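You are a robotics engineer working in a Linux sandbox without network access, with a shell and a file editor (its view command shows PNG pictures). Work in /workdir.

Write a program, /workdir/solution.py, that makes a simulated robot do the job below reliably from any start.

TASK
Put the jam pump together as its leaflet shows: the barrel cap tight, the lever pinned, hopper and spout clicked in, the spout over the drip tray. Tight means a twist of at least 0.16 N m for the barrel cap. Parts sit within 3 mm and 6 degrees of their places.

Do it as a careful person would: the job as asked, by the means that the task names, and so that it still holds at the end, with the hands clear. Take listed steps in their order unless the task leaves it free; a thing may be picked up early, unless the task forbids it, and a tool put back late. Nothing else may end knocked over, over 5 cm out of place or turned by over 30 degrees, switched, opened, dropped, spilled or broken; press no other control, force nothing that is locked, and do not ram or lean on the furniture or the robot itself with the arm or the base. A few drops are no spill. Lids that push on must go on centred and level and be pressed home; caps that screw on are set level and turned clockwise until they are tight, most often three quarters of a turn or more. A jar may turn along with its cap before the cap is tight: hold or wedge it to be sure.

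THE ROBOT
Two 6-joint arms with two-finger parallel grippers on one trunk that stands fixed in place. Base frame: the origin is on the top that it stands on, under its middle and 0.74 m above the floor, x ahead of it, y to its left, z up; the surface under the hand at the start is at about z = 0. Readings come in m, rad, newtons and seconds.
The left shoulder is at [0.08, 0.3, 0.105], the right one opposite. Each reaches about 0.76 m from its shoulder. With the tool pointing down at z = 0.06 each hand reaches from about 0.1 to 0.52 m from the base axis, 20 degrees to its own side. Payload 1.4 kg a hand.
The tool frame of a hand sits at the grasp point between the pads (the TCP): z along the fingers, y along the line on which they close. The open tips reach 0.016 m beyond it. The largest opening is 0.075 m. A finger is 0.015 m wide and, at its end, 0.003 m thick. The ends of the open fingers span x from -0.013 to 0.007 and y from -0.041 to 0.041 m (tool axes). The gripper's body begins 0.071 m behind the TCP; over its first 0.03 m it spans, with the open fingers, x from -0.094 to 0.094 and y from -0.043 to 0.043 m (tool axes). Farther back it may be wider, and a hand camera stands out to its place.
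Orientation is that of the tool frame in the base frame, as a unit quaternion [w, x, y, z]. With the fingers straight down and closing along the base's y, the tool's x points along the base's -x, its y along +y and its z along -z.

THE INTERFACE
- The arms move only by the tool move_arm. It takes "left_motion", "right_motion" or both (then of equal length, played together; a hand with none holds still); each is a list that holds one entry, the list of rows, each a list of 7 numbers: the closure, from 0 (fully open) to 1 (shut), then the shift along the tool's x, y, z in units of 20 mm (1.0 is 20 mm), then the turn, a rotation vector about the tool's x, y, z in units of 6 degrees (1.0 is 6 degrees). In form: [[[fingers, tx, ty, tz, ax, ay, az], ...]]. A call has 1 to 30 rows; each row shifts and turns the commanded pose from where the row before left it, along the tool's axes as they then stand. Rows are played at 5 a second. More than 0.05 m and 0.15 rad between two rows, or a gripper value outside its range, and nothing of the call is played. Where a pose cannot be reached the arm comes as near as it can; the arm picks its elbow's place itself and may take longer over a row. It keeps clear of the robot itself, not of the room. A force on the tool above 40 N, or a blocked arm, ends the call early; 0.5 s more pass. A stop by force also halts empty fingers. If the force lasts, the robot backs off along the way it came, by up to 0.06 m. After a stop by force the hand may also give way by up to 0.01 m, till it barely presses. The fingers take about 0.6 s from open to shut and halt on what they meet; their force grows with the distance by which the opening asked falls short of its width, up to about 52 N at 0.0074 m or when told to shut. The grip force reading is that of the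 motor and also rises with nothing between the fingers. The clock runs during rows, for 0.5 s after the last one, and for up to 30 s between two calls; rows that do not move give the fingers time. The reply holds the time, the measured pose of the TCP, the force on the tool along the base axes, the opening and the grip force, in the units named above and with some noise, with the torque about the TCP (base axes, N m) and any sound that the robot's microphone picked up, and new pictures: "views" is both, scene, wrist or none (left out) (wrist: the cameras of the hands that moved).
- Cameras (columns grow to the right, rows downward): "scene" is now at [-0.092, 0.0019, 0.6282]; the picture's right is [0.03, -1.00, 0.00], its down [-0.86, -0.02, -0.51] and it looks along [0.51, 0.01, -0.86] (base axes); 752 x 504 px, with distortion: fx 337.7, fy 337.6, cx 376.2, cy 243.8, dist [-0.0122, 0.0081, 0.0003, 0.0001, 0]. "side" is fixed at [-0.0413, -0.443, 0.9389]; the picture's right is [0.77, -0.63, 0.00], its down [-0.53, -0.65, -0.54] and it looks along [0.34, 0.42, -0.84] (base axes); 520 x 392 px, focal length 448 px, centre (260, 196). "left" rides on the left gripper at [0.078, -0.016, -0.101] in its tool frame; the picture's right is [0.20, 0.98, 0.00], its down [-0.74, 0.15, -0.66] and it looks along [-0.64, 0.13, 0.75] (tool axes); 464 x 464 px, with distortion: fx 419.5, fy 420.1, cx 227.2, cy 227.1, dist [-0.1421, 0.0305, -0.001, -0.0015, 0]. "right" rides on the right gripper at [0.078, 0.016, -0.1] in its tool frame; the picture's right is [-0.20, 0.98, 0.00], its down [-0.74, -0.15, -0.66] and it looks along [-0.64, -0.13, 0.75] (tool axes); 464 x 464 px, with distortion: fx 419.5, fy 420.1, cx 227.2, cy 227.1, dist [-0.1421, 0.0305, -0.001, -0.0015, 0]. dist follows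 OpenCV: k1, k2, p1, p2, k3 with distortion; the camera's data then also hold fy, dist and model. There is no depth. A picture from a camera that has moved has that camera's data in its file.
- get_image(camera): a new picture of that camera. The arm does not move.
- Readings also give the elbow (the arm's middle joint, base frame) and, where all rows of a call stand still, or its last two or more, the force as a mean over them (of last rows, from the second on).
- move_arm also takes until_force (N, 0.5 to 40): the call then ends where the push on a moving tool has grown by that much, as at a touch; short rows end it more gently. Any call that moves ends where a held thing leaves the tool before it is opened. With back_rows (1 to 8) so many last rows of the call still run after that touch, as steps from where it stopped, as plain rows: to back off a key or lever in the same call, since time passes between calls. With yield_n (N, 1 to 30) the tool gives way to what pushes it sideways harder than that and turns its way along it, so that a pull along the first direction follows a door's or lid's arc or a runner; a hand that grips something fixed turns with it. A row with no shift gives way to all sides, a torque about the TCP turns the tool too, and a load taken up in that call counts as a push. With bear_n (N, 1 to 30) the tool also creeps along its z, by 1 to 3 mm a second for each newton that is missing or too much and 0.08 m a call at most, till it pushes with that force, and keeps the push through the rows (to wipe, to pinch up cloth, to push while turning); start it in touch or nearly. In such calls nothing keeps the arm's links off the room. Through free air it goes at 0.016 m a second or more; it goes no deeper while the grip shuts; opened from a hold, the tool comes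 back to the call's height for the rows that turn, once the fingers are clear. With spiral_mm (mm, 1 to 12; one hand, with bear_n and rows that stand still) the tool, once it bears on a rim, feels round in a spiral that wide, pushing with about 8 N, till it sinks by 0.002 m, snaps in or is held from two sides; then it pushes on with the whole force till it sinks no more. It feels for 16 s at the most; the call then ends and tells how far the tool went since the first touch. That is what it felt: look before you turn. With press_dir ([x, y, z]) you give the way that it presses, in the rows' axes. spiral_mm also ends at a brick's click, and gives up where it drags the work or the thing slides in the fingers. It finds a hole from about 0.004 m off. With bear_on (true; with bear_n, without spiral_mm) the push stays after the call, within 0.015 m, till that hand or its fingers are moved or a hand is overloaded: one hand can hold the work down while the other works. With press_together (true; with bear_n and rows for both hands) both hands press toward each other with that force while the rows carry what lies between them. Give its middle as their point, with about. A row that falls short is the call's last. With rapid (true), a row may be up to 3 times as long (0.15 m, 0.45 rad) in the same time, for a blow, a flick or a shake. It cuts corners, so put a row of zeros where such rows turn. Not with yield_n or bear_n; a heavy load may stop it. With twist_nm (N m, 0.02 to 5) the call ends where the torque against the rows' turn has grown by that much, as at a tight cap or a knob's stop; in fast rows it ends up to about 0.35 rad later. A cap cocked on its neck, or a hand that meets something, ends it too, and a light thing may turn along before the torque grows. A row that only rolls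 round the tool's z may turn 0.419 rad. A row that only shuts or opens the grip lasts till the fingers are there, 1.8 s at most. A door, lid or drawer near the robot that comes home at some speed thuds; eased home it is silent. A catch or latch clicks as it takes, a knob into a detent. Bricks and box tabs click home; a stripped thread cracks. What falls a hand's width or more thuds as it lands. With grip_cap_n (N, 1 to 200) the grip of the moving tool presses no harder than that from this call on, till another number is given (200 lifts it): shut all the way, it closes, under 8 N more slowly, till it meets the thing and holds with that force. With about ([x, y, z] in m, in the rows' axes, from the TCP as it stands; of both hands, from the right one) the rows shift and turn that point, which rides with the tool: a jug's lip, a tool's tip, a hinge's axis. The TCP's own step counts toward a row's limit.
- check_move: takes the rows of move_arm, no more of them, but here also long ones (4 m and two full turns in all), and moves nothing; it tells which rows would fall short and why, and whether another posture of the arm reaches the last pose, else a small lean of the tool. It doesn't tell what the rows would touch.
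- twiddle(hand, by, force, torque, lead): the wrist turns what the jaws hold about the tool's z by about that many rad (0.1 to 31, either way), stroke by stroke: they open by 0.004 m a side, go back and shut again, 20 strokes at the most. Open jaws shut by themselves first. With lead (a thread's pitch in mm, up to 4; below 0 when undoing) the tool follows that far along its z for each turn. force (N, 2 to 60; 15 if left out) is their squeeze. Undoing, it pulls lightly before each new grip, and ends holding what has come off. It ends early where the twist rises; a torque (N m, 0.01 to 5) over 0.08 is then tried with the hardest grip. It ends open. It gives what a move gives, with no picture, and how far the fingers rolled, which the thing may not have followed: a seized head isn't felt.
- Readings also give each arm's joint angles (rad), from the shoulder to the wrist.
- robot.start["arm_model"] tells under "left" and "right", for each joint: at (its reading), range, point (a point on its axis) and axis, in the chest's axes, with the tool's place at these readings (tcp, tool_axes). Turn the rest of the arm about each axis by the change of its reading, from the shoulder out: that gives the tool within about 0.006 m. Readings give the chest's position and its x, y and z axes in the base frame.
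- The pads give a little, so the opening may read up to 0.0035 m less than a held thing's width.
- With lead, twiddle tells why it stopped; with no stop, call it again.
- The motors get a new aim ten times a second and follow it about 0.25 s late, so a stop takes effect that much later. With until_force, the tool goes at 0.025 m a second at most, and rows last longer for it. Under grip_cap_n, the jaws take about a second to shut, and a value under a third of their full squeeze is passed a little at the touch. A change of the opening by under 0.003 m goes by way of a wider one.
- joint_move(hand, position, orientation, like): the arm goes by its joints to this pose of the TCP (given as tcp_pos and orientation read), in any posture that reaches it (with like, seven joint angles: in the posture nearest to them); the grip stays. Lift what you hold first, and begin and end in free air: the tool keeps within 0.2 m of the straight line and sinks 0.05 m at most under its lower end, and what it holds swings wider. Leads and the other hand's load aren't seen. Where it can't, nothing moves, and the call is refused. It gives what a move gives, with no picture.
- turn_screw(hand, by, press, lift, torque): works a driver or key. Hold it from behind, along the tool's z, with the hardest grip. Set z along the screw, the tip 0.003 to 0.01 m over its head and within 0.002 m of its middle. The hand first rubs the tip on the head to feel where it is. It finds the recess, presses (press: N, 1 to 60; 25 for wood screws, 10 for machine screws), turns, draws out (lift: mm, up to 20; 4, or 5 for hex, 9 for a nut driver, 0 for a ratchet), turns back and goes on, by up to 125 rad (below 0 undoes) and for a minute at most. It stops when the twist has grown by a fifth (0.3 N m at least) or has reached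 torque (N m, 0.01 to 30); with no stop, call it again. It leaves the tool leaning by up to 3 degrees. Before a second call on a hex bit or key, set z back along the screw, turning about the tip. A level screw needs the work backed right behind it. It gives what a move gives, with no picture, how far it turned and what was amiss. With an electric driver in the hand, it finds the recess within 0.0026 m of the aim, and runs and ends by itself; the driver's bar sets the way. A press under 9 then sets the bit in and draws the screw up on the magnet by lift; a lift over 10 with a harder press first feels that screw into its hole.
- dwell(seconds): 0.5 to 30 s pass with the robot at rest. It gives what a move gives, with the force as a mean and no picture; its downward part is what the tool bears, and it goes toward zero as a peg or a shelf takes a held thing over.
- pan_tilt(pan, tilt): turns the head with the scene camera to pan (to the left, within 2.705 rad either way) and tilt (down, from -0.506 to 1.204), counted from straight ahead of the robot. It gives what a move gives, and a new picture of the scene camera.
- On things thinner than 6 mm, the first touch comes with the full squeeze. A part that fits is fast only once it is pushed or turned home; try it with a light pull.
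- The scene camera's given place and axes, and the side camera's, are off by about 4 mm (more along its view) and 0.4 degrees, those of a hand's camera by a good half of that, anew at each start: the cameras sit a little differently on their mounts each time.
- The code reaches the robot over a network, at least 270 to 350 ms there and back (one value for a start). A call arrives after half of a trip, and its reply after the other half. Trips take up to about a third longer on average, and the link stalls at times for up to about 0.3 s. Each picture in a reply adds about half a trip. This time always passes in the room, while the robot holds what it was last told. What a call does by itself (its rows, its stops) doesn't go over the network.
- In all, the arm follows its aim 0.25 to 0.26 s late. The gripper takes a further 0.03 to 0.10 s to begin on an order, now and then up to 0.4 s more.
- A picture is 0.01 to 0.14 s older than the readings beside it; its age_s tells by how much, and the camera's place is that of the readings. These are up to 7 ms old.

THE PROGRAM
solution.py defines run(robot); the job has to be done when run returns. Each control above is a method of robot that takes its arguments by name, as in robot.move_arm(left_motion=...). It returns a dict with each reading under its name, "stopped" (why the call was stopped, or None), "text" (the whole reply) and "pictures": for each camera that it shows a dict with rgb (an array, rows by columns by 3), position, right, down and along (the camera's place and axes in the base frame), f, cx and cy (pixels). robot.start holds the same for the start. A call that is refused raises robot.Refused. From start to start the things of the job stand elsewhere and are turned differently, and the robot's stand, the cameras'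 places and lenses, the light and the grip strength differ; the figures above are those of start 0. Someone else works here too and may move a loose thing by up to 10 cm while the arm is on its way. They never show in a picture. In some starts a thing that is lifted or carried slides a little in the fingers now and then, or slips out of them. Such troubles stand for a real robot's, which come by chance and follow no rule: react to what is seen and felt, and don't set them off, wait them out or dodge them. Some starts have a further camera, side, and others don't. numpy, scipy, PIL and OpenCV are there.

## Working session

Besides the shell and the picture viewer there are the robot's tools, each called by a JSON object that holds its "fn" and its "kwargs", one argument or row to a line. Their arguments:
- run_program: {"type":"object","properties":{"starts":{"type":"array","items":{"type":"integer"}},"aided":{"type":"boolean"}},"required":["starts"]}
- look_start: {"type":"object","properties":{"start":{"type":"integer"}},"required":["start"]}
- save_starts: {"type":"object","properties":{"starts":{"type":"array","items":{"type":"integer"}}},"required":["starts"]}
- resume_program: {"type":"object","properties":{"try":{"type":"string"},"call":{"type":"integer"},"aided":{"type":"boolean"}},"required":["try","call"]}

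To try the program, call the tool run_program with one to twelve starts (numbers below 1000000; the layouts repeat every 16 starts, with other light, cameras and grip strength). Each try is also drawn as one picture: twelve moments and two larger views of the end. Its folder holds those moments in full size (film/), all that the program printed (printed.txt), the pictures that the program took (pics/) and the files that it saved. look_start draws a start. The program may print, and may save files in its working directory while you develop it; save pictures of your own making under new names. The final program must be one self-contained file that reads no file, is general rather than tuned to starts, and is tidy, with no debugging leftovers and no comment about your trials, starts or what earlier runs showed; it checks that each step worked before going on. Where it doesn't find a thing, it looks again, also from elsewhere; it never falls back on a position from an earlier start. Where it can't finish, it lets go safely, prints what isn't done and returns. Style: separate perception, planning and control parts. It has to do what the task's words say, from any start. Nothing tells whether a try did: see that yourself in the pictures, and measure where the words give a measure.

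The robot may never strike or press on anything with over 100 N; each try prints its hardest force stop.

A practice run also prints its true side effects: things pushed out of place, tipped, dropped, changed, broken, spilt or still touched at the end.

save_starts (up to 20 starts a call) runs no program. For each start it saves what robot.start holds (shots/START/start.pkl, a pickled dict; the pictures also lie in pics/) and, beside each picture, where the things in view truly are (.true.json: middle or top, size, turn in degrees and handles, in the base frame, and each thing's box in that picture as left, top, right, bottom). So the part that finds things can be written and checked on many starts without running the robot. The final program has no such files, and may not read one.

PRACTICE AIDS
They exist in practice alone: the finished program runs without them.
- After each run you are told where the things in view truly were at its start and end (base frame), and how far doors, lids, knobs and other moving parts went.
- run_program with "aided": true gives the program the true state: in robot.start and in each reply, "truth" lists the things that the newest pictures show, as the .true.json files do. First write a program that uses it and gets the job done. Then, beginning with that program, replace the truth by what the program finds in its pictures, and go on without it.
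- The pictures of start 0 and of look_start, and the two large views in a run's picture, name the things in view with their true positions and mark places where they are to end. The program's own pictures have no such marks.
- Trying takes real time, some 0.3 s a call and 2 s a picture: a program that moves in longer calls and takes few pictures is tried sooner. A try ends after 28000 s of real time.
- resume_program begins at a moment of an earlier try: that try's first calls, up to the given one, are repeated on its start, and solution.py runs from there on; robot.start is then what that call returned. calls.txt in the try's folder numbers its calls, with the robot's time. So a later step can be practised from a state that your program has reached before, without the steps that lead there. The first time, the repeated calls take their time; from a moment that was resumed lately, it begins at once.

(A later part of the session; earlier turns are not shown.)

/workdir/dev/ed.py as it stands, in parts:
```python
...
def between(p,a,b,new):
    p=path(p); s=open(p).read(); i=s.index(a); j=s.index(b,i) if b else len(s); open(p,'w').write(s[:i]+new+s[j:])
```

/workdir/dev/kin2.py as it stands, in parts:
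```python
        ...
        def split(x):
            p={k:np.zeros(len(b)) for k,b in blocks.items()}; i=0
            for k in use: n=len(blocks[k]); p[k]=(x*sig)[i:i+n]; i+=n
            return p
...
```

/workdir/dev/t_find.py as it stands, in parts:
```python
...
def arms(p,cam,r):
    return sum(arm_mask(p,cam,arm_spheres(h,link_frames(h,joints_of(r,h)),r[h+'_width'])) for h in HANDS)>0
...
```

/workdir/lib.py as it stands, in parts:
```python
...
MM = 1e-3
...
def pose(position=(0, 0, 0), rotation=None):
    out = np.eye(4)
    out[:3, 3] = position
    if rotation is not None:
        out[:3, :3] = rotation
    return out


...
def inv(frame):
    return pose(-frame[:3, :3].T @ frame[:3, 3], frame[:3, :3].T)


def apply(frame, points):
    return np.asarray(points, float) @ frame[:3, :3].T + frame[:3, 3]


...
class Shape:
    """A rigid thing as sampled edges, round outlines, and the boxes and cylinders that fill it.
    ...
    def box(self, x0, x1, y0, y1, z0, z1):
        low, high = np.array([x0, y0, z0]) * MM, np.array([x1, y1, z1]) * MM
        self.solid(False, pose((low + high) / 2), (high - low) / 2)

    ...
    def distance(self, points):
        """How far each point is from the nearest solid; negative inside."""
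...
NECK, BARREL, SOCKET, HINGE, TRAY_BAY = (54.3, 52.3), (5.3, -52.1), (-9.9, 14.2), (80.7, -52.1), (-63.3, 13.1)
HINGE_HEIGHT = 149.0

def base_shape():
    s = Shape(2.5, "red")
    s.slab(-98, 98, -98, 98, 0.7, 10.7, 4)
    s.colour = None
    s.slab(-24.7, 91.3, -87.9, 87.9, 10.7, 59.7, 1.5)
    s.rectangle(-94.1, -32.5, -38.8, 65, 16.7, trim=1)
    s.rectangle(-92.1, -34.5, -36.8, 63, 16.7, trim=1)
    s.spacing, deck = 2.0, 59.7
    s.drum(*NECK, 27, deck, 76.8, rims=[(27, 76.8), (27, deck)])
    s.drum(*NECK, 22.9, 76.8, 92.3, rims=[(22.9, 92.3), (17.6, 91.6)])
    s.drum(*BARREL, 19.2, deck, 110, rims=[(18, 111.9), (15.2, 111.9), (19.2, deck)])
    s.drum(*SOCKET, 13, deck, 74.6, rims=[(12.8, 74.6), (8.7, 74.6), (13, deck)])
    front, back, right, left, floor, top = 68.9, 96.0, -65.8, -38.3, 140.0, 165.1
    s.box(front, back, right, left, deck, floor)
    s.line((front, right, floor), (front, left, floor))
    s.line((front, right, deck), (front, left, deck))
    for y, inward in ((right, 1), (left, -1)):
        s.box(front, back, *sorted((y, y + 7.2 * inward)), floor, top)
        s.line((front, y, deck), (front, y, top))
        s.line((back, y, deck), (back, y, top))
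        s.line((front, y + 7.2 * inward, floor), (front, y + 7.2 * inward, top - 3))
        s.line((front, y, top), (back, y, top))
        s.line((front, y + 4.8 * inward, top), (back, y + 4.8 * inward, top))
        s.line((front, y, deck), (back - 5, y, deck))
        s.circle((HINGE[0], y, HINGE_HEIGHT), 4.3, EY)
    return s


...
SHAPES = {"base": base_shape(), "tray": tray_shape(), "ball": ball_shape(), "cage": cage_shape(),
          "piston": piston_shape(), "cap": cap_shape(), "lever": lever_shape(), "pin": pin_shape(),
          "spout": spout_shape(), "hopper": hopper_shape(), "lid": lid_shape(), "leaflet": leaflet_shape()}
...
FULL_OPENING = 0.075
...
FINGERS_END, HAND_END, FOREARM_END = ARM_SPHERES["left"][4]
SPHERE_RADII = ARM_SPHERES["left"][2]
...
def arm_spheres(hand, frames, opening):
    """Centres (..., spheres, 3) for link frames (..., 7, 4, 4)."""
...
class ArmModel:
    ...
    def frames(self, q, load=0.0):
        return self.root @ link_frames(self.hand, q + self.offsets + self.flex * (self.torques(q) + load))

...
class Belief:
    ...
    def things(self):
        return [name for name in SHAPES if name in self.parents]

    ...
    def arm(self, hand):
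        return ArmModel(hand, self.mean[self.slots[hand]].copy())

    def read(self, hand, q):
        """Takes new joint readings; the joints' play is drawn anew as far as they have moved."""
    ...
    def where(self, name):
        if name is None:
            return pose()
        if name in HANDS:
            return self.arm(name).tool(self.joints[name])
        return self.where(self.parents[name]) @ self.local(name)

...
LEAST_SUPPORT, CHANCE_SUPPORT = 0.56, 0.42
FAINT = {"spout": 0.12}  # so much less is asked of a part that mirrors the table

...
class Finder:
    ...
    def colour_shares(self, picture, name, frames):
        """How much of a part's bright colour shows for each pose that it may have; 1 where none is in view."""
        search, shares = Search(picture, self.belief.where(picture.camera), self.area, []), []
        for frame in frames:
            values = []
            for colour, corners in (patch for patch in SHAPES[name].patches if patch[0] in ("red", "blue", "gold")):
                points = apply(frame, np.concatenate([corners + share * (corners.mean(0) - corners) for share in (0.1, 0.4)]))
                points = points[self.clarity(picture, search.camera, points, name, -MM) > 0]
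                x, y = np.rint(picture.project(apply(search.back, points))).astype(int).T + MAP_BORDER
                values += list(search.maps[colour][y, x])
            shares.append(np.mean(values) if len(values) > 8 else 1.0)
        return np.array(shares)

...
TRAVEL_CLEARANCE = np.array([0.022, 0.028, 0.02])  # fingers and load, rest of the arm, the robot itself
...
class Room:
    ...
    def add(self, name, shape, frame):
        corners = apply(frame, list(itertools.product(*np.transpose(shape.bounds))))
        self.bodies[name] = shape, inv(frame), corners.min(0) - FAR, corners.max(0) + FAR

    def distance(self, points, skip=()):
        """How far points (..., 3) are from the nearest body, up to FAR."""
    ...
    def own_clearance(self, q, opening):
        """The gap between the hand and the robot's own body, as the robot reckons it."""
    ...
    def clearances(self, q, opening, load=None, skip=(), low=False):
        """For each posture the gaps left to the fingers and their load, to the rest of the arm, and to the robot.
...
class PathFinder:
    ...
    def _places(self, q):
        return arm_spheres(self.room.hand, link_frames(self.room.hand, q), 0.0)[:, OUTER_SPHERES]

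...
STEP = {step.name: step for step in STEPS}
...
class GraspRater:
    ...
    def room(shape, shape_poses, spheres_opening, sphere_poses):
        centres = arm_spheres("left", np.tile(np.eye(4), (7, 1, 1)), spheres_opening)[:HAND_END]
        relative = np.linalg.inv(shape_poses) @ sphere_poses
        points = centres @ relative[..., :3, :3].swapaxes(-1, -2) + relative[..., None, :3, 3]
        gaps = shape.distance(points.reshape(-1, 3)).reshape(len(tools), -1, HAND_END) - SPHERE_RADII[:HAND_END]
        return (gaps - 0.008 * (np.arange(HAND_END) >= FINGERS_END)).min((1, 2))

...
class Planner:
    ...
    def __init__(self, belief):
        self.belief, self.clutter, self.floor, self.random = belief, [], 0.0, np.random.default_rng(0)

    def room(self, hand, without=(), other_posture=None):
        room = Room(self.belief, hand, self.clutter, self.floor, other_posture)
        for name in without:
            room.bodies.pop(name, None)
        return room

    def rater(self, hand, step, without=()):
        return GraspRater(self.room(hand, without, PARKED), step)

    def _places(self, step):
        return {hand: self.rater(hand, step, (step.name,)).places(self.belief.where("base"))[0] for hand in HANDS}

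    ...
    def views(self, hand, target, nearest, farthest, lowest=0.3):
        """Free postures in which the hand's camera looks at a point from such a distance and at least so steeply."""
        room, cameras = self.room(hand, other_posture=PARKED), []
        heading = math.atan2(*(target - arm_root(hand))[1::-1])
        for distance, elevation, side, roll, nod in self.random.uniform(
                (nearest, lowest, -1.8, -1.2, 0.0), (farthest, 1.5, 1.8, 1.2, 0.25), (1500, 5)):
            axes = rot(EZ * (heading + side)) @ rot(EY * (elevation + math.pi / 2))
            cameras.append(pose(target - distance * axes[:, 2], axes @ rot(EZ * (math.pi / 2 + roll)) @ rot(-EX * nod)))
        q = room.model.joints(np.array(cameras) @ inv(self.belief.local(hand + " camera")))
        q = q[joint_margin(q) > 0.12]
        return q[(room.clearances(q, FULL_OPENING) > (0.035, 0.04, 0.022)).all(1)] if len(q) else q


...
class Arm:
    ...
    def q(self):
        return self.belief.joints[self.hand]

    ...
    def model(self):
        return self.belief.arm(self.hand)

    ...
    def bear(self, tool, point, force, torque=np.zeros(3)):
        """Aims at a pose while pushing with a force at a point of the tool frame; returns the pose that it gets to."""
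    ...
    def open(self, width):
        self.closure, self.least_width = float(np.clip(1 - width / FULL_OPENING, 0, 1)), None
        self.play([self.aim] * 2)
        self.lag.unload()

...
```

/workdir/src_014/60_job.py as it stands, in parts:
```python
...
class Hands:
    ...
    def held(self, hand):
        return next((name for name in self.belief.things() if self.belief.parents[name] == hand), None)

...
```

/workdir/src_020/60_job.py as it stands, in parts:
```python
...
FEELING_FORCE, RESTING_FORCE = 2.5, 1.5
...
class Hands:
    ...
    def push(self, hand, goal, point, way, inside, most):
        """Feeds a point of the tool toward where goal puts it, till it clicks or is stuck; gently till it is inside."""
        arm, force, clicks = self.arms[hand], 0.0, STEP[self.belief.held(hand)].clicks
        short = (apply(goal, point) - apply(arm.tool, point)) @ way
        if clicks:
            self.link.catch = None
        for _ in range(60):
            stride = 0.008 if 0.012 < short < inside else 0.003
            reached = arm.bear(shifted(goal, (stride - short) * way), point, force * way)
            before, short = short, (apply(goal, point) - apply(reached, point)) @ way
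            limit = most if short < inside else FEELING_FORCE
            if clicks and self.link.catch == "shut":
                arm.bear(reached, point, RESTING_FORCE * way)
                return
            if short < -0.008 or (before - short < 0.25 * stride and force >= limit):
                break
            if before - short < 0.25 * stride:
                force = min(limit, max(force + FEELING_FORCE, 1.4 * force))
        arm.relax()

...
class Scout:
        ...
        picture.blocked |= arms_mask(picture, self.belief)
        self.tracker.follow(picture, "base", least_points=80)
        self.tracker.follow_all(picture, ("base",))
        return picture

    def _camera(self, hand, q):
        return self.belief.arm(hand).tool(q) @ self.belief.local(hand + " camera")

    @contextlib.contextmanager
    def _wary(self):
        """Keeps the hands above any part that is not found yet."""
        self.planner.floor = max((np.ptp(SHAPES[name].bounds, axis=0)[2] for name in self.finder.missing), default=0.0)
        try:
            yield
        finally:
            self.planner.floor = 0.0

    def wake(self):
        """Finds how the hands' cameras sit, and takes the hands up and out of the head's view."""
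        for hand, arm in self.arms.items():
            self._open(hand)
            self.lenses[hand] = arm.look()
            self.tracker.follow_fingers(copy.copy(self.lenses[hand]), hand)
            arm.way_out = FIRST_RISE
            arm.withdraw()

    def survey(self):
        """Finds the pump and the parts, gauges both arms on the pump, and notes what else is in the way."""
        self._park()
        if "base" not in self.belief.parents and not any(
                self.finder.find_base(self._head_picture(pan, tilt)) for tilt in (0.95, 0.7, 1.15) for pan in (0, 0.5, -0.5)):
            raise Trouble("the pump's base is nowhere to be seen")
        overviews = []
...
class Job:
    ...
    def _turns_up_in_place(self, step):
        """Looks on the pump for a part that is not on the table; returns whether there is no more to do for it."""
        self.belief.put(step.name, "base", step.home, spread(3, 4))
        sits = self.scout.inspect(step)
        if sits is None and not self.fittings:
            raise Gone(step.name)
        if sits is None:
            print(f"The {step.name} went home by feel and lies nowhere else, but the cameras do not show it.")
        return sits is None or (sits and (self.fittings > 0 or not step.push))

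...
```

```bash
cd /workdir; awk '$1>=528 && $1<=546' runs/020_start66/log.txt | grep -v "focus\|misses" | cut -c1-200 | head -30; cat dev/tr.py; python dev/tr.py 020_start66 right 535 544 spout; cat src/40_room.py | head -120
```

```text
 528      fit r spout OK  sup 0.73 n 143 sur 0.8 d [ 0.9 -0.4 -0.3] [ 0. -0.  0.] vs truth [ 1.4 -1.5  0. ]
 528      fit r base OK  sup 0.77 n 524 sur 1.0 d [-0.  -0.1  0.4] [0.1 0.  0. ] vs truth [-0.9 -0.6  0.1]
 528      fit r ball BAD None vs truth [-0.6  0.2  0.3]
 528      fit r piston OK  sup 0.73 n 50 sur 1.0 d [ 0.8 -0.7 -0.8] [-0.1  0.1 -0. ] vs truth [-0.1  0.3 -1.2]
 528      fit r leaflet BAD sup 0.96 n 10 sur 1.6 d [ 2.3 -0.6 -1.3] [-0.1  0.1  0.3] vs truth [-2.  -0.4 -0.5]
 531     settle 3 calls [0.1 0.8 0.4] 0.11 deg sag [ 1. -2. -2. -1.  5.  1.] play [0. 4. 2. 1. 2. 1.]
 531    push spout -14/47 in hand [21.8 -0.3 29.8] [ -16.3 -131.8    6.8] vs truth [ 1.7 -2.1  0.6]
 532     bear F0.0 at [-9.3 14.6 76.5] off [ 0.6  0.4 -0.5] rot [-0. -0.  0.] Fread [-0.6 -2.2 -0.5] w 20.5 Tz -0.02
 533     bear F0.0 at [-9.1 14.5 75.4] off [0.8 0.3 1.9] rot [ 0.1 -0.1  0. ] Fread [ 1.2  1.  -0.9] w 20.5 Tz -0.01
 534     bear F0.0 at [-9.  13.9 71.5] off [ 0.9 -0.3 -0.9] rot [-0.  -0.2  0. ] Fread [-0.1 -0.3 -0.1] w 20.5 Tz -0.06
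 535     bear F0.0 at [-10.3  14.3  69. ] off [-0.4  0.1  0.5] rot [-0.1 -0.1  0.1] Fread [ 0.5 -0.8 -0.5] w 20.5 Tz 0.05
 536     bear F0.0 at [-9.1 13.9 66.2] off [ 0.8 -0.3  0.2] rot [-0.1 -0.1  0.1] Fread [ 0.2  0.2 -0.8] w 20.5 Tz -0.02
 537     bear F0.0 at [-9.9 14.5 64.2] off [-0.   0.3  0.9] rot [-0.1 -0.3  0.1] Fread [-0.6 -1.9  0.4] w 20.5 Tz 0.03
 538     bear F0.0 at [-8.7 13.5 63.5] off [ 1.2 -0.7  2.3] rot [-0.1 -0.3 -0. ] Fread [-0.4  1.4  0.3] w 20.5 Tz -0.02
 539    TEXT heard: snap
 539     bear F2.5 at [-9.3 14.2 62. ] off [0.6 0.  1.4] rot [-0.1 -0.4 -0. ] Fread [0.  0.4 2.8] w 20.5 Tz 0.04
 540    TEXT heard: pop
 540     bear F1.5 at [-8.1 13.  62.5] off [ 1.2 -1.3  0.5] rot [-0.1  0.2 -0. ] Fread [-0.   2.6  1.5] w 20.5 Tz -0.02
 541      fit r spout OK  sup 0.79 n 80 sur 1.2 d [-0.2  0.  -0.3] [-0.   0.4 -0.1] vs truth [ 1.3 -1.4  0.1]
 541    inserted spout short -0.7 [0.059, 0.105]
 543     settle 1 calls [ 0.8 -0.5  0.5] 0.25 deg sag [ 1.  0.  3. -3.  0.  0.] play [0. 4. 1. 1. 2. 1.]
 545      fit r base OK  sup 0.83 n 471 sur 1.8 d [ 0.8 -0.8  0.5] [ 0.1  0.1 -0.2] vs truth [-0.9 -0.6  0.1]
 545    seating spout 0.09 slant 0.51 [0.2 0.5 0.9] vs truth [ 1.  -0.9 -0.9]
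 545   INSPECT spout True [0.2 0.5 0.9] TRUE off [-1.6  0.8  2.6] tilt 1 yaw -3
 545 TROUBLE the spout is not home
 546   MOVE spout 1.50 left ('-16/25', array([-2.9,  0.8, 36.5])) False  0.1s
"usage: tr.py run hand lo hi [part] -> per call: rows, commanded and measured tool (nominal kinematics) relative to the first, width, sounds"
import sys; sys.path.insert(0,'/workdir')
from dev.rec import read
from lib import *
np.set_printoptions(linewidth=200,suppress=True,precision=1)
run,h,lo,hi=sys.argv[1],sys.argv[2],int(sys.argv[3]),int(sys.argv[4]); R=read(run); cmd=forward(h,joints_of(R[0][3],h)); T0=None
for n,k,a,r in R[1:]:
    if k=='move_arm' and h+'_motion' in a:
        rows=a[h+'_motion'][0]
        for x in rows: cmd=cmd@exp6(np.r_[np.array(x[1:4])*.02,np.array(x[4:])*6*DEG])
        T=forward(h,joints_of(r,h))
        if r['stopped']: cmd=T
        if lo<=n<=hi:
            T0=T if T0 is None else T0
            print(n,'rows',len(rows),'cl %.2f'%rows[-1][0],'w %.1f'%(r[h+'_width']*1000),'at(tool axes)',log6(inv(T0)@T)*(1000,1000,1000,57,57,57),'dz %.1f'%((T[2,3]-T0[2,3])*1000),'cmd-at',log6(inv(T)@cmd)[:3]*1000,re.findall('heard:.*',r['text']),[(t['centre'],t['tilt']) for t in r.get('truth') or [] if len(sys.argv)>5 and sys.argv[5] in t['name']][:1])
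535 rows 1 cl 1.00 w 20.5 at(tool axes) [0. 0. 0. 0. 0. 0.] dz 0.0 cmd-at [0.2 1.1 1. ] [] [([0.323, 0.036, 0.09], 3)]
536 rows 1 cl 1.00 w 20.5 at(tool axes) [ 1.1 -0.3  2.9 -0.  -0.   0. ] dz -2.8 cmd-at [0.5 0.9 0.3] [] [([0.323, 0.036, 0.087], 3)]
537 rows 1 cl 1.00 w 20.5 at(tool axes) [ 3.3  0.   3.7 -0.1 -0.1  0. ] dz -4.9 cmd-at [0.5 0.6 1.3] [] [([0.323, 0.036, 0.085], 3)]
538 rows 1 cl 1.00 w 20.5 at(tool axes) [ 2.7 -0.7  5.1  0.  -0.1  0.1] dz -5.6 cmd-at [2.3 1.  1.5] [] [([0.323, 0.036, 0.084], 3)]
539 rows 1 cl 1.00 w 20.5 at(tool axes) [ 5.5 -0.5  5.9  0.1 -0.1 -0. ] dz -8.1 cmd-at [11.8 -3.4  4.8] ['heard: snap'] [([0.324, 0.036, 0.082], 3)]
540 rows 1 cl 1.00 w 20.5 at(tool axes) [ 3.5 -1.2  6.5  0.1 -0.  -0. ] dz -7.2 cmd-at [ 4.5 -0.4  0.1] ['heard: pop'] [([0.324, 0.035, 0.082], 3)]
541 rows 1 cl 1.00 w 20.5 at(tool axes) [ 4.4 -0.8  6.3  0.1 -0.  -0.1] dz -7.6 cmd-at [ 3.7 -0.8  0.3] [] [([0.324, 0.035, 0.082], 3)]
542 rows 2 cl 0.39 w 45.6 at(tool axes) [ 5.6 -2.4  6.5  0.4  0.1 -0.2] dz -8.7 cmd-at [2.4 0.8 0.1] [] [([0.324, 0.035, 0.084], 1)]
543 rows 2 cl 0.39 w 45.6 at(tool axes) [ 3.4 -1.   6.7  0.3  0.  -0.2] dz -7.2 cmd-at [1.1 1.  0.4] [] [([0.324, 0.035, 0.084], 1)]
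544 rows 5 cl 0.39 w 45.6 at(tool axes) [-23.    0.6 -19.6   0.1   0.1  -0.1] dz 30.1 cmd-at [-1.3  0.6 -2.1] [] [([0.324, 0.035, 0.084], 1)]
# ======================================================================================
# Planning, part 1: clearances and paths
# ======================================================================================

FAR = 0.095
TRAVEL_CLEARANCE = np.array([0.022, 0.028, 0.02])  # fingers and load, rest of the arm, the robot itself
PARKED = np.array([0.0, -0.5, 1.3, 1.05, 0.0, 0.0])


def surroundings_shape():
    """What bounds the bench, in the leaflet's frame: the wall behind it and the next bench's board."""
    s = Shape()
    s.box(186, 400, -1500, 1500, 0, 1500)
    add_board(s, 400, 1400)
    return s


def side_wall_shape():
    """The limit of the bench to the right of the pump."""
    s = Shape()
    s.box(-1000, 1000, -900, -585, 0, 1500)
    return s


SURROUNDINGS, SIDE_WALL = surroundings_shape(), side_wall_shape()


def upper_arm_shape(frames):
    s = Shape()
    shoulder, elbow, wrist, hand = (frames[k, :3, 3] / MM for k in (1, 2, 3, 5))
    for a, b, radius in ((shoulder * (1, 1, 0), shoulder + 50 * EZ, 60), (shoulder, elbow, 55), (elbow, wrist, 75),
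                         (wrist, hand, 90)):
        s.cylinder(a - 25 * unit(b - a), b + 25 * unit(b - a), radius)
    return s


class Room:
    """A snapshot of everything that one arm has to keep clear of; below floor there may be unknown things."""

    def __init__(self, belief, hand, clutter, floor, other_posture=None):
        self.hand, self.model, self.floor, self.bodies = hand, belief.arm(hand), floor, {}
        other = belief.arm(OTHER[hand]).frames(belief.joints[OTHER[hand]] if other_posture is None else other_posture)
        self.add("other arm", upper_arm_shape(other), pose())
        self.add("other hand", gripper_shape(belief.openings[OTHER[hand]]), other[6])
        self.add("stand", STAND, pose())
        for name in belief.things():
            if belief.parents[name] != hand:
                self.add(name, SHAPES[name], belief.where(name))
        if "leaflet" in self.bodies:
            self.add("surroundings", SURROUNDINGS, belief.where("leaflet"))
        if "base" in self.bodies:
            self.add("side wall", SIDE_WALL, pose(belief.where("base")[:3, 3]))
        for k, (shape, frame) in enumerate(clutter):
            self.add(k, shape, frame)

    def add(self, name, shape, frame):
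        corners = apply(frame, list(itertools.product(*np.transpose(shape.bounds))))
        self.bodies[name] = shape, inv(frame), corners.min(0) - FAR, corners.max(0) + FAR

    def distance(self, points, skip=()):
        """How far points (..., 3) are from the nearest body, up to FAR."""
        flat = points.reshape(-1, 3)
        out, (x, y, z) = np.full(len(flat), FAR), np.ascontiguousarray(flat.T)
        for name, (shape, back, low, high) in self.bodies.items():
            near = np.flatnonzero((z < high[2]) & (y > low[1]) & (y < high[1]) & (x > low[0]) & (x < high[0]))
            if len(near) and name not in skip:
                out[near] = np.minimum(out[near], shape.distance(apply(back, flat[near])))
        return out.reshape(points.shape[:-1])

    def own_clearance(self, q, opening):
        """The gap between the hand and the robot's own body, as the robot reckons it."""
        frames = link_frames(self.hand, q)
        centres = arm_spheres(self.hand, frames, opening)
        hand, lower = centres[:, OUTER_SPHERES], centres[:, FOREARM_END:]
        gaps = np.linalg.norm(hand[:, :, None] - lower[:, None], axis=-1) - SPHERE_RADII[FOREARM_END:]
        to_stand = STAND.distance(centres[:, FINGERS_END:FOREARM_END].reshape(-1, 3)).reshape(len(q), -1)
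        swing = np.c_[np.cos(q[:, 0]), np.sin(SIDE[self.hand] * q[:, 0])]
        wrist_out = ((frames[:, 5, :2, 3] - arm_root(self.hand)[:2]) * swing).sum(1)
        return np.min([(gaps.min(2) - SPHERE_RADII[OUTER_SPHERES]).min(1), wrist_out - 0.025,
                       (to_stand - SPHERE_RADII[FINGERS_END:FOREARM_END]).min(1)], 0)

    def clearances(self, q, opening, load=None, skip=(), low=False):
        """For each posture the gaps left to the fingers and their load, to the rest of the arm, and to the robot.

        load holds points in the tool frame. With low, the fingers may come down to the table and touch what is
        named in skip.
        """
        frames = self.model.frames(q)
        centres = arm_spheres(self.hand, frames, opening)
        tips, radii = centres[:, :FINGERS_END], SPHERE_RADII[:FINGERS_END]
        if load is not None:
            carried = load @ frames[:, 6, :3, :3].swapaxes(1, 2) + frames[:, 6, None, :3, 3]
            tips, radii = np.concatenate([tips, carried], 1), np.r_[radii, np.zeros(len(load))]
        fingers = np.minimum(self.distance(tips, skip), FAR if low else tips[..., 2] - self.floor)
        rest = centres[:, FINGERS_END:-3]
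        floors = self.floor * (np.arange(FINGERS_END, len(SPHERE_RADII) - 3) < FOREARM_END)
        rest = np.minimum(self.distance(rest, ("stand",)), rest[..., 2] - floors) - SPHERE_RADII[FINGERS_END:-3]
        return np.c_[(fingers - radii).min(1), rest.min(1), self.own_clearance(q, opening)]


def sweep(hand, a, b, step):
    """Postures from a to b, such that no part of the hand moves much more than step between two of them."""
    probes = arm_spheres(hand, link_frames(hand, np.linspace(a, b, 9)), 0.0)[:, OUTER_SPHERES]
    length = np.linalg.norm(np.diff(probes, axis=0), axis=-1).max() * 8
    return np.linspace(a, b, int(length / step) + 2)


class PathFinder:
    """Straight joint moves from one posture to another; the ends may be tighter than the way between them."""

    WEIGHTS = np.array([1.0, 1.0, 1.0, 0.6, 0.5, 0.3])

    def __init__(self, room, start, goal, opening, load):
        self.room, self.opening, self.load = room, opening, load
        self.ends = np.array([start, goal])
        self.end_places = self._places(self.ends)
        self.end_gaps = room.clearances(self.ends, opening, load)
        self.random, self.share = np.random.default_rng(0), 1.0

    def _places(self, q):
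```

```bash
cd /workdir; sed -n 120,175p src/40_room.py; grep -h "seating" runs/020_*/log.txt | awk '{print $3,$4}' | sort | awk '{a[$1]=a[$1]" "$2} END{for(k in a) print k,a[k]}'; grep -h "CHECKPOINT lid" runs/020_*/log.txt
```

```text
    def _places(self, q):
        return arm_spheres(self.room.hand, link_frames(self.room.hand, q), 0.0)[:, OUTER_SPHERES]

    def _fine(self, q):
        away = np.linalg.norm(self._places(q)[:, None] - self.end_places, axis=-1).max(-1)
        needed = np.minimum((self.end_gaps - 3 * MM + 0.12 * self.share * away[..., None]).min(1),
                            TRAVEL_CLEARANCE * (self.share, self.share, 1))
        return (self.room.clearances(q, self.opening, self.load) >= needed).all(1)

    def _free(self, a, b):
        q = sweep(self.room.hand, a, b, 0.015)
        return self._fine(q[::4]).all() and self._fine(q).all()

    def _length(self, a, b):
        return np.linalg.norm((a - b) * self.WEIGHTS, axis=-1)

    def _waypoints(self, scatter):
        """Free postures round the way, with the arm more or less drawn up."""
        share, raised = self.random.uniform(0, 1, (2, 120, 1))
        share = np.clip(2 * share - 0.5, 0, 1)
        q = self.ends[0] + share * (self.ends[1] - self.ends[0])
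        q[:, 1:4] += raised ** 2 * (PARKED[1:4] - q[:, 1:4])
        q += self.random.normal(size=q.shape) * scatter * self.random.uniform(0, 1, (len(q), 1)) / self.WEIGHTS ** 0.5
        q = q[joint_margin(q) > 0.08]
        return q[self._fine(q)] if len(q) else q

    def _joined(self, tree, node):
        """A free way to the node from the tree's root, or from one of its two nearest ends; it joins the tree."""
        nearest = sorted(tree[1:], key=lambda way: self._length(way[-1], node))[:2]
        way = next((way + [node] for way in tree[:1] + nearest if self._free(way[-1], node)), None)
        tree += [way] if way else []
        return way

    def _shortened(self, way):
        """The waypoints after the first, without those that can be left out."""
        if len(way) == 1:
            return []
        k = next((k for k in range(len(way) - 1, 1, -1) if self._free(way[0], way[k])), 1)
        return [way[k]] + self._shortened(way[k:])

    def find(self):
        """The waypoints after the start, or None. Ways grow from both ends till they meet, at last with less room."""
        if self._free(*self.ends):
            return [self.ends[1]]
        trees = [[[end]] for end in self.ends]
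        for scatter, self.share in ((0.15, 1), (0.4, 1), (0.8, 1), (0.2, 0.6), (0.5, 0.6), (0.9, 0.5)):
            for node in sorted(self._waypoints(scatter), key=lambda q: self._length(q, self.ends).sum()):
                out, back = (self._joined(tree, node) for tree in trees)
                if out and back:
                    return self._shortened(out + back[-2::-1])
        return None
cap  0.16 0.27 0.28 0.29 0.31 0.33 0.37 0.37
hopper  0.17 0.18 0.18 0.19 0.24 0.29 False False False False False False False False False False False False False False
lid  0.37 0.37 0.38 0.38 0.39 0.39 0.39 False False False False False False False False False False False False False False False False False False False False False False False False False False False False
piston  0.18 0.20 0.23 0.26 0.26 0.26 0.31 0.35 False
spout  0.09 0.10 0.10 0.11 0.12 0.13 0.13 0.13 0.15
pin  -0.04 0.00 0.00 0.00 0.00 0.00 0.09 0.11 0.17 0.22 0.26 0.28 0.28 0.29
lever  -0.03 0.06 0.28 0.34 0.34 0.34 0.38 0.39 0.42
cage  0.28 0.28 0.30 0.30 0.30 0.31 0.31 0.33 0.33
tray  0.00 0.25 0.31 0.32 0.37 0.37 0.38 0.39 0.40
 625 CHECKPOINT lid cpu 71
 563 CHECKPOINT lid cpu 66
 499 CHECKPOINT lid cpu 61
 553 CHECKPOINT lid cpu 66
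 579 CHECKPOINT lid cpu 68
 650 CHECKPOINT lid cpu 128
 647 CHECKPOINT lid cpu 124
 611 CHECKPOINT lid cpu 75
```

```bash
cd /workdir; cat > tmp/e.py <<'EOF'
from dev.ed import *
sub('34_','FAINT = {"spout": 0.12}  # so much less is asked of a part that mirrors the table','FAINT = {"spout": 0.12, "hopper": 0.05}  # so much less is asked of a part that mirrors the table, or is clear')
sub('36_','''            for colour, corners in (patch for patch in SHAPES[name].patches if patch[0] in ("red", "blue", "gold")):
''','''            for colour, corners in patches:
''')
sub('36_','''[]), []
        for frame in frames:''','''[]), []
        patches = [patch for patch in SHAPES[name].patches if patch[0] in ("red", "blue", "gold") and name not in FAINT]
        for frame in frames:''')
sub('40_','''    """A snapshot of everything that one arm has to keep clear of; below floor there may be unknown things."""

    def __init__(self, belief, hand, clutter, floor, other_posture=None):
        self.hand, self.model, self.floor, self.bodies = hand, belief.arm(hand), floor, {}''','''    """A snapshot of everything that one arm has to keep clear of; in the doubts there may be a missing part."""

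    def __init__(self, belief, hand, clutter, doubts, other_posture=None):
        self.hand, self.model, self.doubts, self.bodies = hand, belief.arm(hand), doubts, {}''')
sub('40_','''FAR if low else tips[..., 2] - self.floor)
        rest = centres[:, FINGERS_END:-3]
        floors = self.floor * (np.arange(FINGERS_END, len(SPHERE_RADII) - 3) < FOREARM_END)
        rest = np.minimum(self.distance(rest, ("stand",)), rest[..., 2] - floors) - SPHERE_RADII[FINGERS_END:-3]
        return np.c_[(fingers - radii).min(1), rest.min(1), self.own_clearance(q, opening)]
''','''FAR if low else tips[..., 2])
        rest = centres[:, FINGERS_END:-3]
        rest = np.minimum(self.distance(rest, ("stand",)), rest[..., 2]) - SPHERE_RADII[FINGERS_END:-3]
        return np.c_[(fingers - radii).min(1), rest.min(1), self.own_clearance(q, opening)]

    def doubt_gaps(self, q, opening):
        """For each posture the gap left to each of the doubts."""
        gaps = np.zeros((len(q), len(self.doubts)))
        for k, (shape, frame) in enumerate(self.doubts):
            centres = apply(inv(frame), arm_spheres(self.hand, self.model.frames(q), opening)[:, :FOREARM_END])
            gaps[:, k] = (shape.distance(centres.reshape(-1, 3)).reshape(len(q), -1) - SPHERE_RADII[:FOREARM_END]).min(1)
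        return gaps
''')
sub('40_','''        self.end_gaps = room.clearances(self.ends, opening, load)
''','''        self.end_gaps = self._gaps(self.ends)
''')
between('40_','    def _fine(self, q):','    def _free','''    def _gaps(self, q):
        return np.c_[self.room.clearances(q, self.opening, self.load), self.room.doubt_gaps(q, self.opening)]

    def _fine(self, q):
        away = np.linalg.norm(self._places(q)[:, None] - self.end_places, axis=-1).max(-1)
        usual = np.r_[TRAVEL_CLEARANCE * (self.share, self.share, 1), np.full(len(self.room.doubts), 0.02 * self.share)]
        needed = np.minimum((self.end_gaps - 3 * MM + 0.12 * self.share * away[..., None]).min(1), usual)
        return (self._gaps(q) >= needed).all(1)

''')
sub('44_','self.belief, self.clutter, self.floor, self.random = belief, [], 0.0,','self.belief, self.clutter, self.doubts, self.random = belief, [], [],')
sub('44_','self.clutter, self.floor, other_posture)','self.clutter, self.doubts, other_posture)')
sub('44_','''        return q[(room.clearances(q, FULL_OPENING) > (0.035, 0.04, 0.022)).all(1)] if len(q) else q''','''        if not len(q):
            return q
        return q[(room.clearances(q, FULL_OPENING) > (0.035, 0.04, 0.022)).all(1) & (room.doubt_gaps(q, FULL_OPENING) > 0.035).all(1)]''')
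sub('44_','''    def rater(self, hand, step, without=()):''','''    @contextlib.contextmanager
    def wary_of(self, missing, upset):
        """Keeps the arms out of wherever the missing parts may be: on the table and, after a mishap, on the pump."""
        heights = {name: np.ptp(SHAPES[name].bounds, axis=0)[2] / MM for name in missing}
        if missing:
            self.doubts.append((Shape(), pose()))
            self.doubts[-1][0].box(-2000, 2000, -2000, 2000, -500, max(heights.values()))
        for name in upset.intersection(missing):
            on_deck, base = Shape(), self.belief.where("base")
            on_deck.box(-98, 98, -98, 98, 0, DECK_HEIGHT + heights[name])
            self.doubts += [(on_deck, base), (SHAPES[name], base @ STEP[name].home)]
        try:
            yield
        finally:
            self.doubts = []

    def rater(self, hand, step, without=()):''')
sub('22_','HINGE_HEIGHT = 149.0','DECK_HEIGHT, HINGE_HEIGHT = 59.7, 149.0')
sub('22_','s.spacing, deck = 2.0, 59.7','s.spacing, deck = 2.0, DECK_HEIGHT')
sub('22_','10.7, 59.7, 1.5)','10.7, DECK_HEIGHT, 1.5)')
between('60_','''    @contextlib.contextmanager
    def _wary''','    def wake','''    def _wary(self):
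        return self.planner.wary_of(self.finder.missing, self.finder.upset)

''')
sub('60_','''        if sits is None and not self.fittings:
''','''        if sits is None and (not self.fittings or self.link.catch == "open"):
''')
sub('60_','''        arm, force, clicks = self.arms[hand], 0.0, STEP[self.belief.held(hand)].clicks
''','''        arm, force, resting, clicks = self.arms[hand], 0.0, RESTING_FORCE, STEP[self.belief.held(hand)].clicks
''')
sub('60_','''                arm.bear(reached, point, RESTING_FORCE * way)
                return
''','''                arm.bear(reached, point, resting * way)
                if self.link.catch == "shut":
                    return
                resting += RESTING_FORCE
                continue
''')
EOF
python tmp/e.py && ./build.sh; grep -n "floor" src/4*.py src/60_job.py dev/hooks.py dev/main1.py | grep -v "^src/42"; python -c "import lib"; python dev/sum.py 020 >/dev/null; grep -h "TEXT" runs/020_*/log.txt | sed 's/^ *[0-9]* *//' | cut -c1-110 | sort | uniq -c | sort -rn | head -20
```

```text
     21 TEXT heard: snap
      6 TEXT heard: pop
```

```bash
cd /workdir; cat src/24_body.py; awk 'length>120{print FILENAME":"FNR": "$0}' src/*.py | wc -l; cat > dev/unused.py <<'EOF'
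import ast,re,collections
s=open('/workdir/lib.py').read(); t=ast.parse(s); words=collections.Counter(re.findall(r'[A-Za-z_]\w*',s))
names=set()
for n in ast.walk(t):
    if isinstance(n,(ast.FunctionDef,ast.ClassDef)): names.add(n.name)
    if isinstance(n,ast.Name) and isinstance(n.ctx,ast.Store): names.add(n.id)
    if isinstance(n,ast.Attribute) and isinstance(n.ctx,ast.Store): names.add(n.attr)
    if isinstance(n,ast.alias): names.add(n.name.split('.')[-1] if not n.asname else n.asname)
print('once:',sorted(n for n in names if words[n]<2))
for f in ast.walk(t):
    if isinstance(f,ast.FunctionDef):
        loads={n.id for n in ast.walk(f) if isinstance(n,ast.Name) and isinstance(n.ctx,ast.Load)}
        st={n.id for n in ast.walk(f) if isinstance(n,ast.Name) and isinstance(n.ctx,ast.Store)}|{a.arg for a in f.args.args}
        un=st-loads-{'self','_'}
        if un: print(f.name,f.lineno,un)
EOF
python dev/unused.py
```

```text
# ======================================================================================
# The robot's body as spheres (written in mm)
# ======================================================================================

CAMERA_MOUNT = {"left": exp6(np.array([0.0781, -0.0161, -0.1006, -0.5994, -0.4877, 1.304])),
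                "right": exp6(np.array([0.0781, 0.0163, -0.0996, -0.514, -0.633, 1.6898]))}
FULL_OPENING = 0.075
FINGER_SLICES = ((16, -7.5, 6.5, 2.1), (0, -19.5, 7.4, 4.3), (-14, -30, 8, 6.3), (-32, -43, 8.5, 13.5),
                 (-52, -60, 9, 21.5), (-62, -68, 9, 25))  # z, back and front x, and thickness at the front


def _chain(link, a, b, radius, count, spreads=0):
    return [(link, *point, radius, spreads) for point in np.linspace(a, b, count)]


def _arm_spheres(hand):
    """Rows of link, centre, radius and the share of the opening by which the sphere moves along y."""
    rows = []
    for sign in (-1, 1):
        for z, back, front, thick in FINGER_SLICES:
            rows += _chain(6, (front - thick / 2, sign * thick / 2, z - (thick / 2 if z > 0 else 0)),
                           (back + thick / 4, sign * thick / 4, z - (thick / 2 if z > 0 else 0)), thick / 2, 3, sign / 2)
        rows += _chain(6, (-10, sign * 22, -66), (-60, sign * 22, -66), 9, 3, sign / 2)
    fingers = len(rows)
    for y in (-33, 0, 33):
        rows += _chain(6, (-8, y, -80), (-78, y, -80), 15, 4)
    rows += _chain(6, (-44, 0, -105), (-44, 0, -180), 32, 4) + _chain(6, (-84, 0, -100), (-84, 0, -100), 19, 1)
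    rows += _chain(6, (0, 0, -118), (60, 12 * SIDE[hand], -120), 11, 4)
    rows += _chain(6, (84, 16 * SIDE[hand], -107), (84, 16 * SIDE[hand], -107), 19, 1)
    hand_end = len(rows)
    for angle in np.arange(6) * math.pi / 3:
        rows += _chain(3, (-78, 18 * math.cos(angle), 74 + 18 * math.sin(angle)), (0, 0, 0), 15, 1)
    rows += _chain(3, (-50, 0, 74), (-40, 0, 30), 36, 2) + _chain(3, (0, 0, 0), (0, 0, 0), 38, 1)
    rows += _chain(2, (-60, 0, 210), (-60, 0, 100), 33, 4)
    forearm_end = len(rows)
    rows += _chain(2, (-55, 0, 55), (0, 0, 0), 48, 3) + _chain(1, (0, 0, 215), (0, 0, 45), 37, 6)
    rows += _chain(0, (20, 0, 105), (10, 0, 70), 46, 2) + _chain(0, (0, 0, 30), (0, 0, 30), 46, 1)
    rows = np.array(rows)
    return rows[:, 0].astype(int), rows[:, 1:4] * MM, rows[:, 4] * MM, rows[:, 5], (fingers, hand_end, forearm_end)


ARM_SPHERES = {hand: _arm_spheres(hand) for hand in HANDS}
FINGERS_END, HAND_END, FOREARM_END = ARM_SPHERES["left"][4]
SPHERE_RADII = ARM_SPHERES["left"][2]
OUTER_SPHERES = np.r_[0:FINGERS_END:7, FINGERS_END:HAND_END]


def arm_spheres(hand, frames, opening):
    """Centres (..., spheres, 3) for link frames (..., 7, 4, 4)."""
    links, centres, _, spreads, _ = ARM_SPHERES[hand]
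    centres = centres + np.outer(spreads * opening, EY)
    out = np.empty(frames.shape[:-3] + centres.shape)
    for link in np.unique(links):
        frame = frames[..., link, :, :]
        out[..., links == link, :] = centres[links == link] @ frame[..., :3, :3].swapaxes(-1, -2) + frame[..., None, :3, 3]
    return out


def gripper_shape(opening):
    """A hand as solids in its tool frame."""
    s = Shape()
    heights = (16, 8, 0, -8, -16, -27, -39, -50, -61)
    z, *profile = np.transpose(FINGER_SLICES[::-1])
    for sign in (-1, 1):
        for high, low in zip(heights, heights[1:]):
            back, front, thick = (np.interp(low, z, column) for column in profile)
            s.box(back, front, *sorted(sign * (opening / 2 / MM + np.array([0, thick]))), low, high)
    s.box(-70, 9, -opening / 2 / MM - 30, opening / 2 / MM + 30, -75, -58)
    s.box(-92, 6, -47, 47, -95, -66)
    s.cylinder((-44, 0, -90), (-44, 0, -195), 32)
    s.box(-103, 70, -22, 22, -131, -95)
    s.box(65, 103, -35, 35, -126, -88)
    return s


def stand_shape():
    """The head's mast and the plates that the arms stand on."""
    s = Shape()
    s.cylinder((0, 0, 0), (0, 0, 75), 47)
    s.cylinder((0, 0, 60), (-140, 0, 560), 24)
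    s.cylinder((-130, 0, 540), (-130, 0, 700), 75)
    for y in (-300, 300):
        s.box(22, 100, y - 102, y + 102, 0, 8)
    return s


STAND = stand_shape()


35
once: ['wrap']
```

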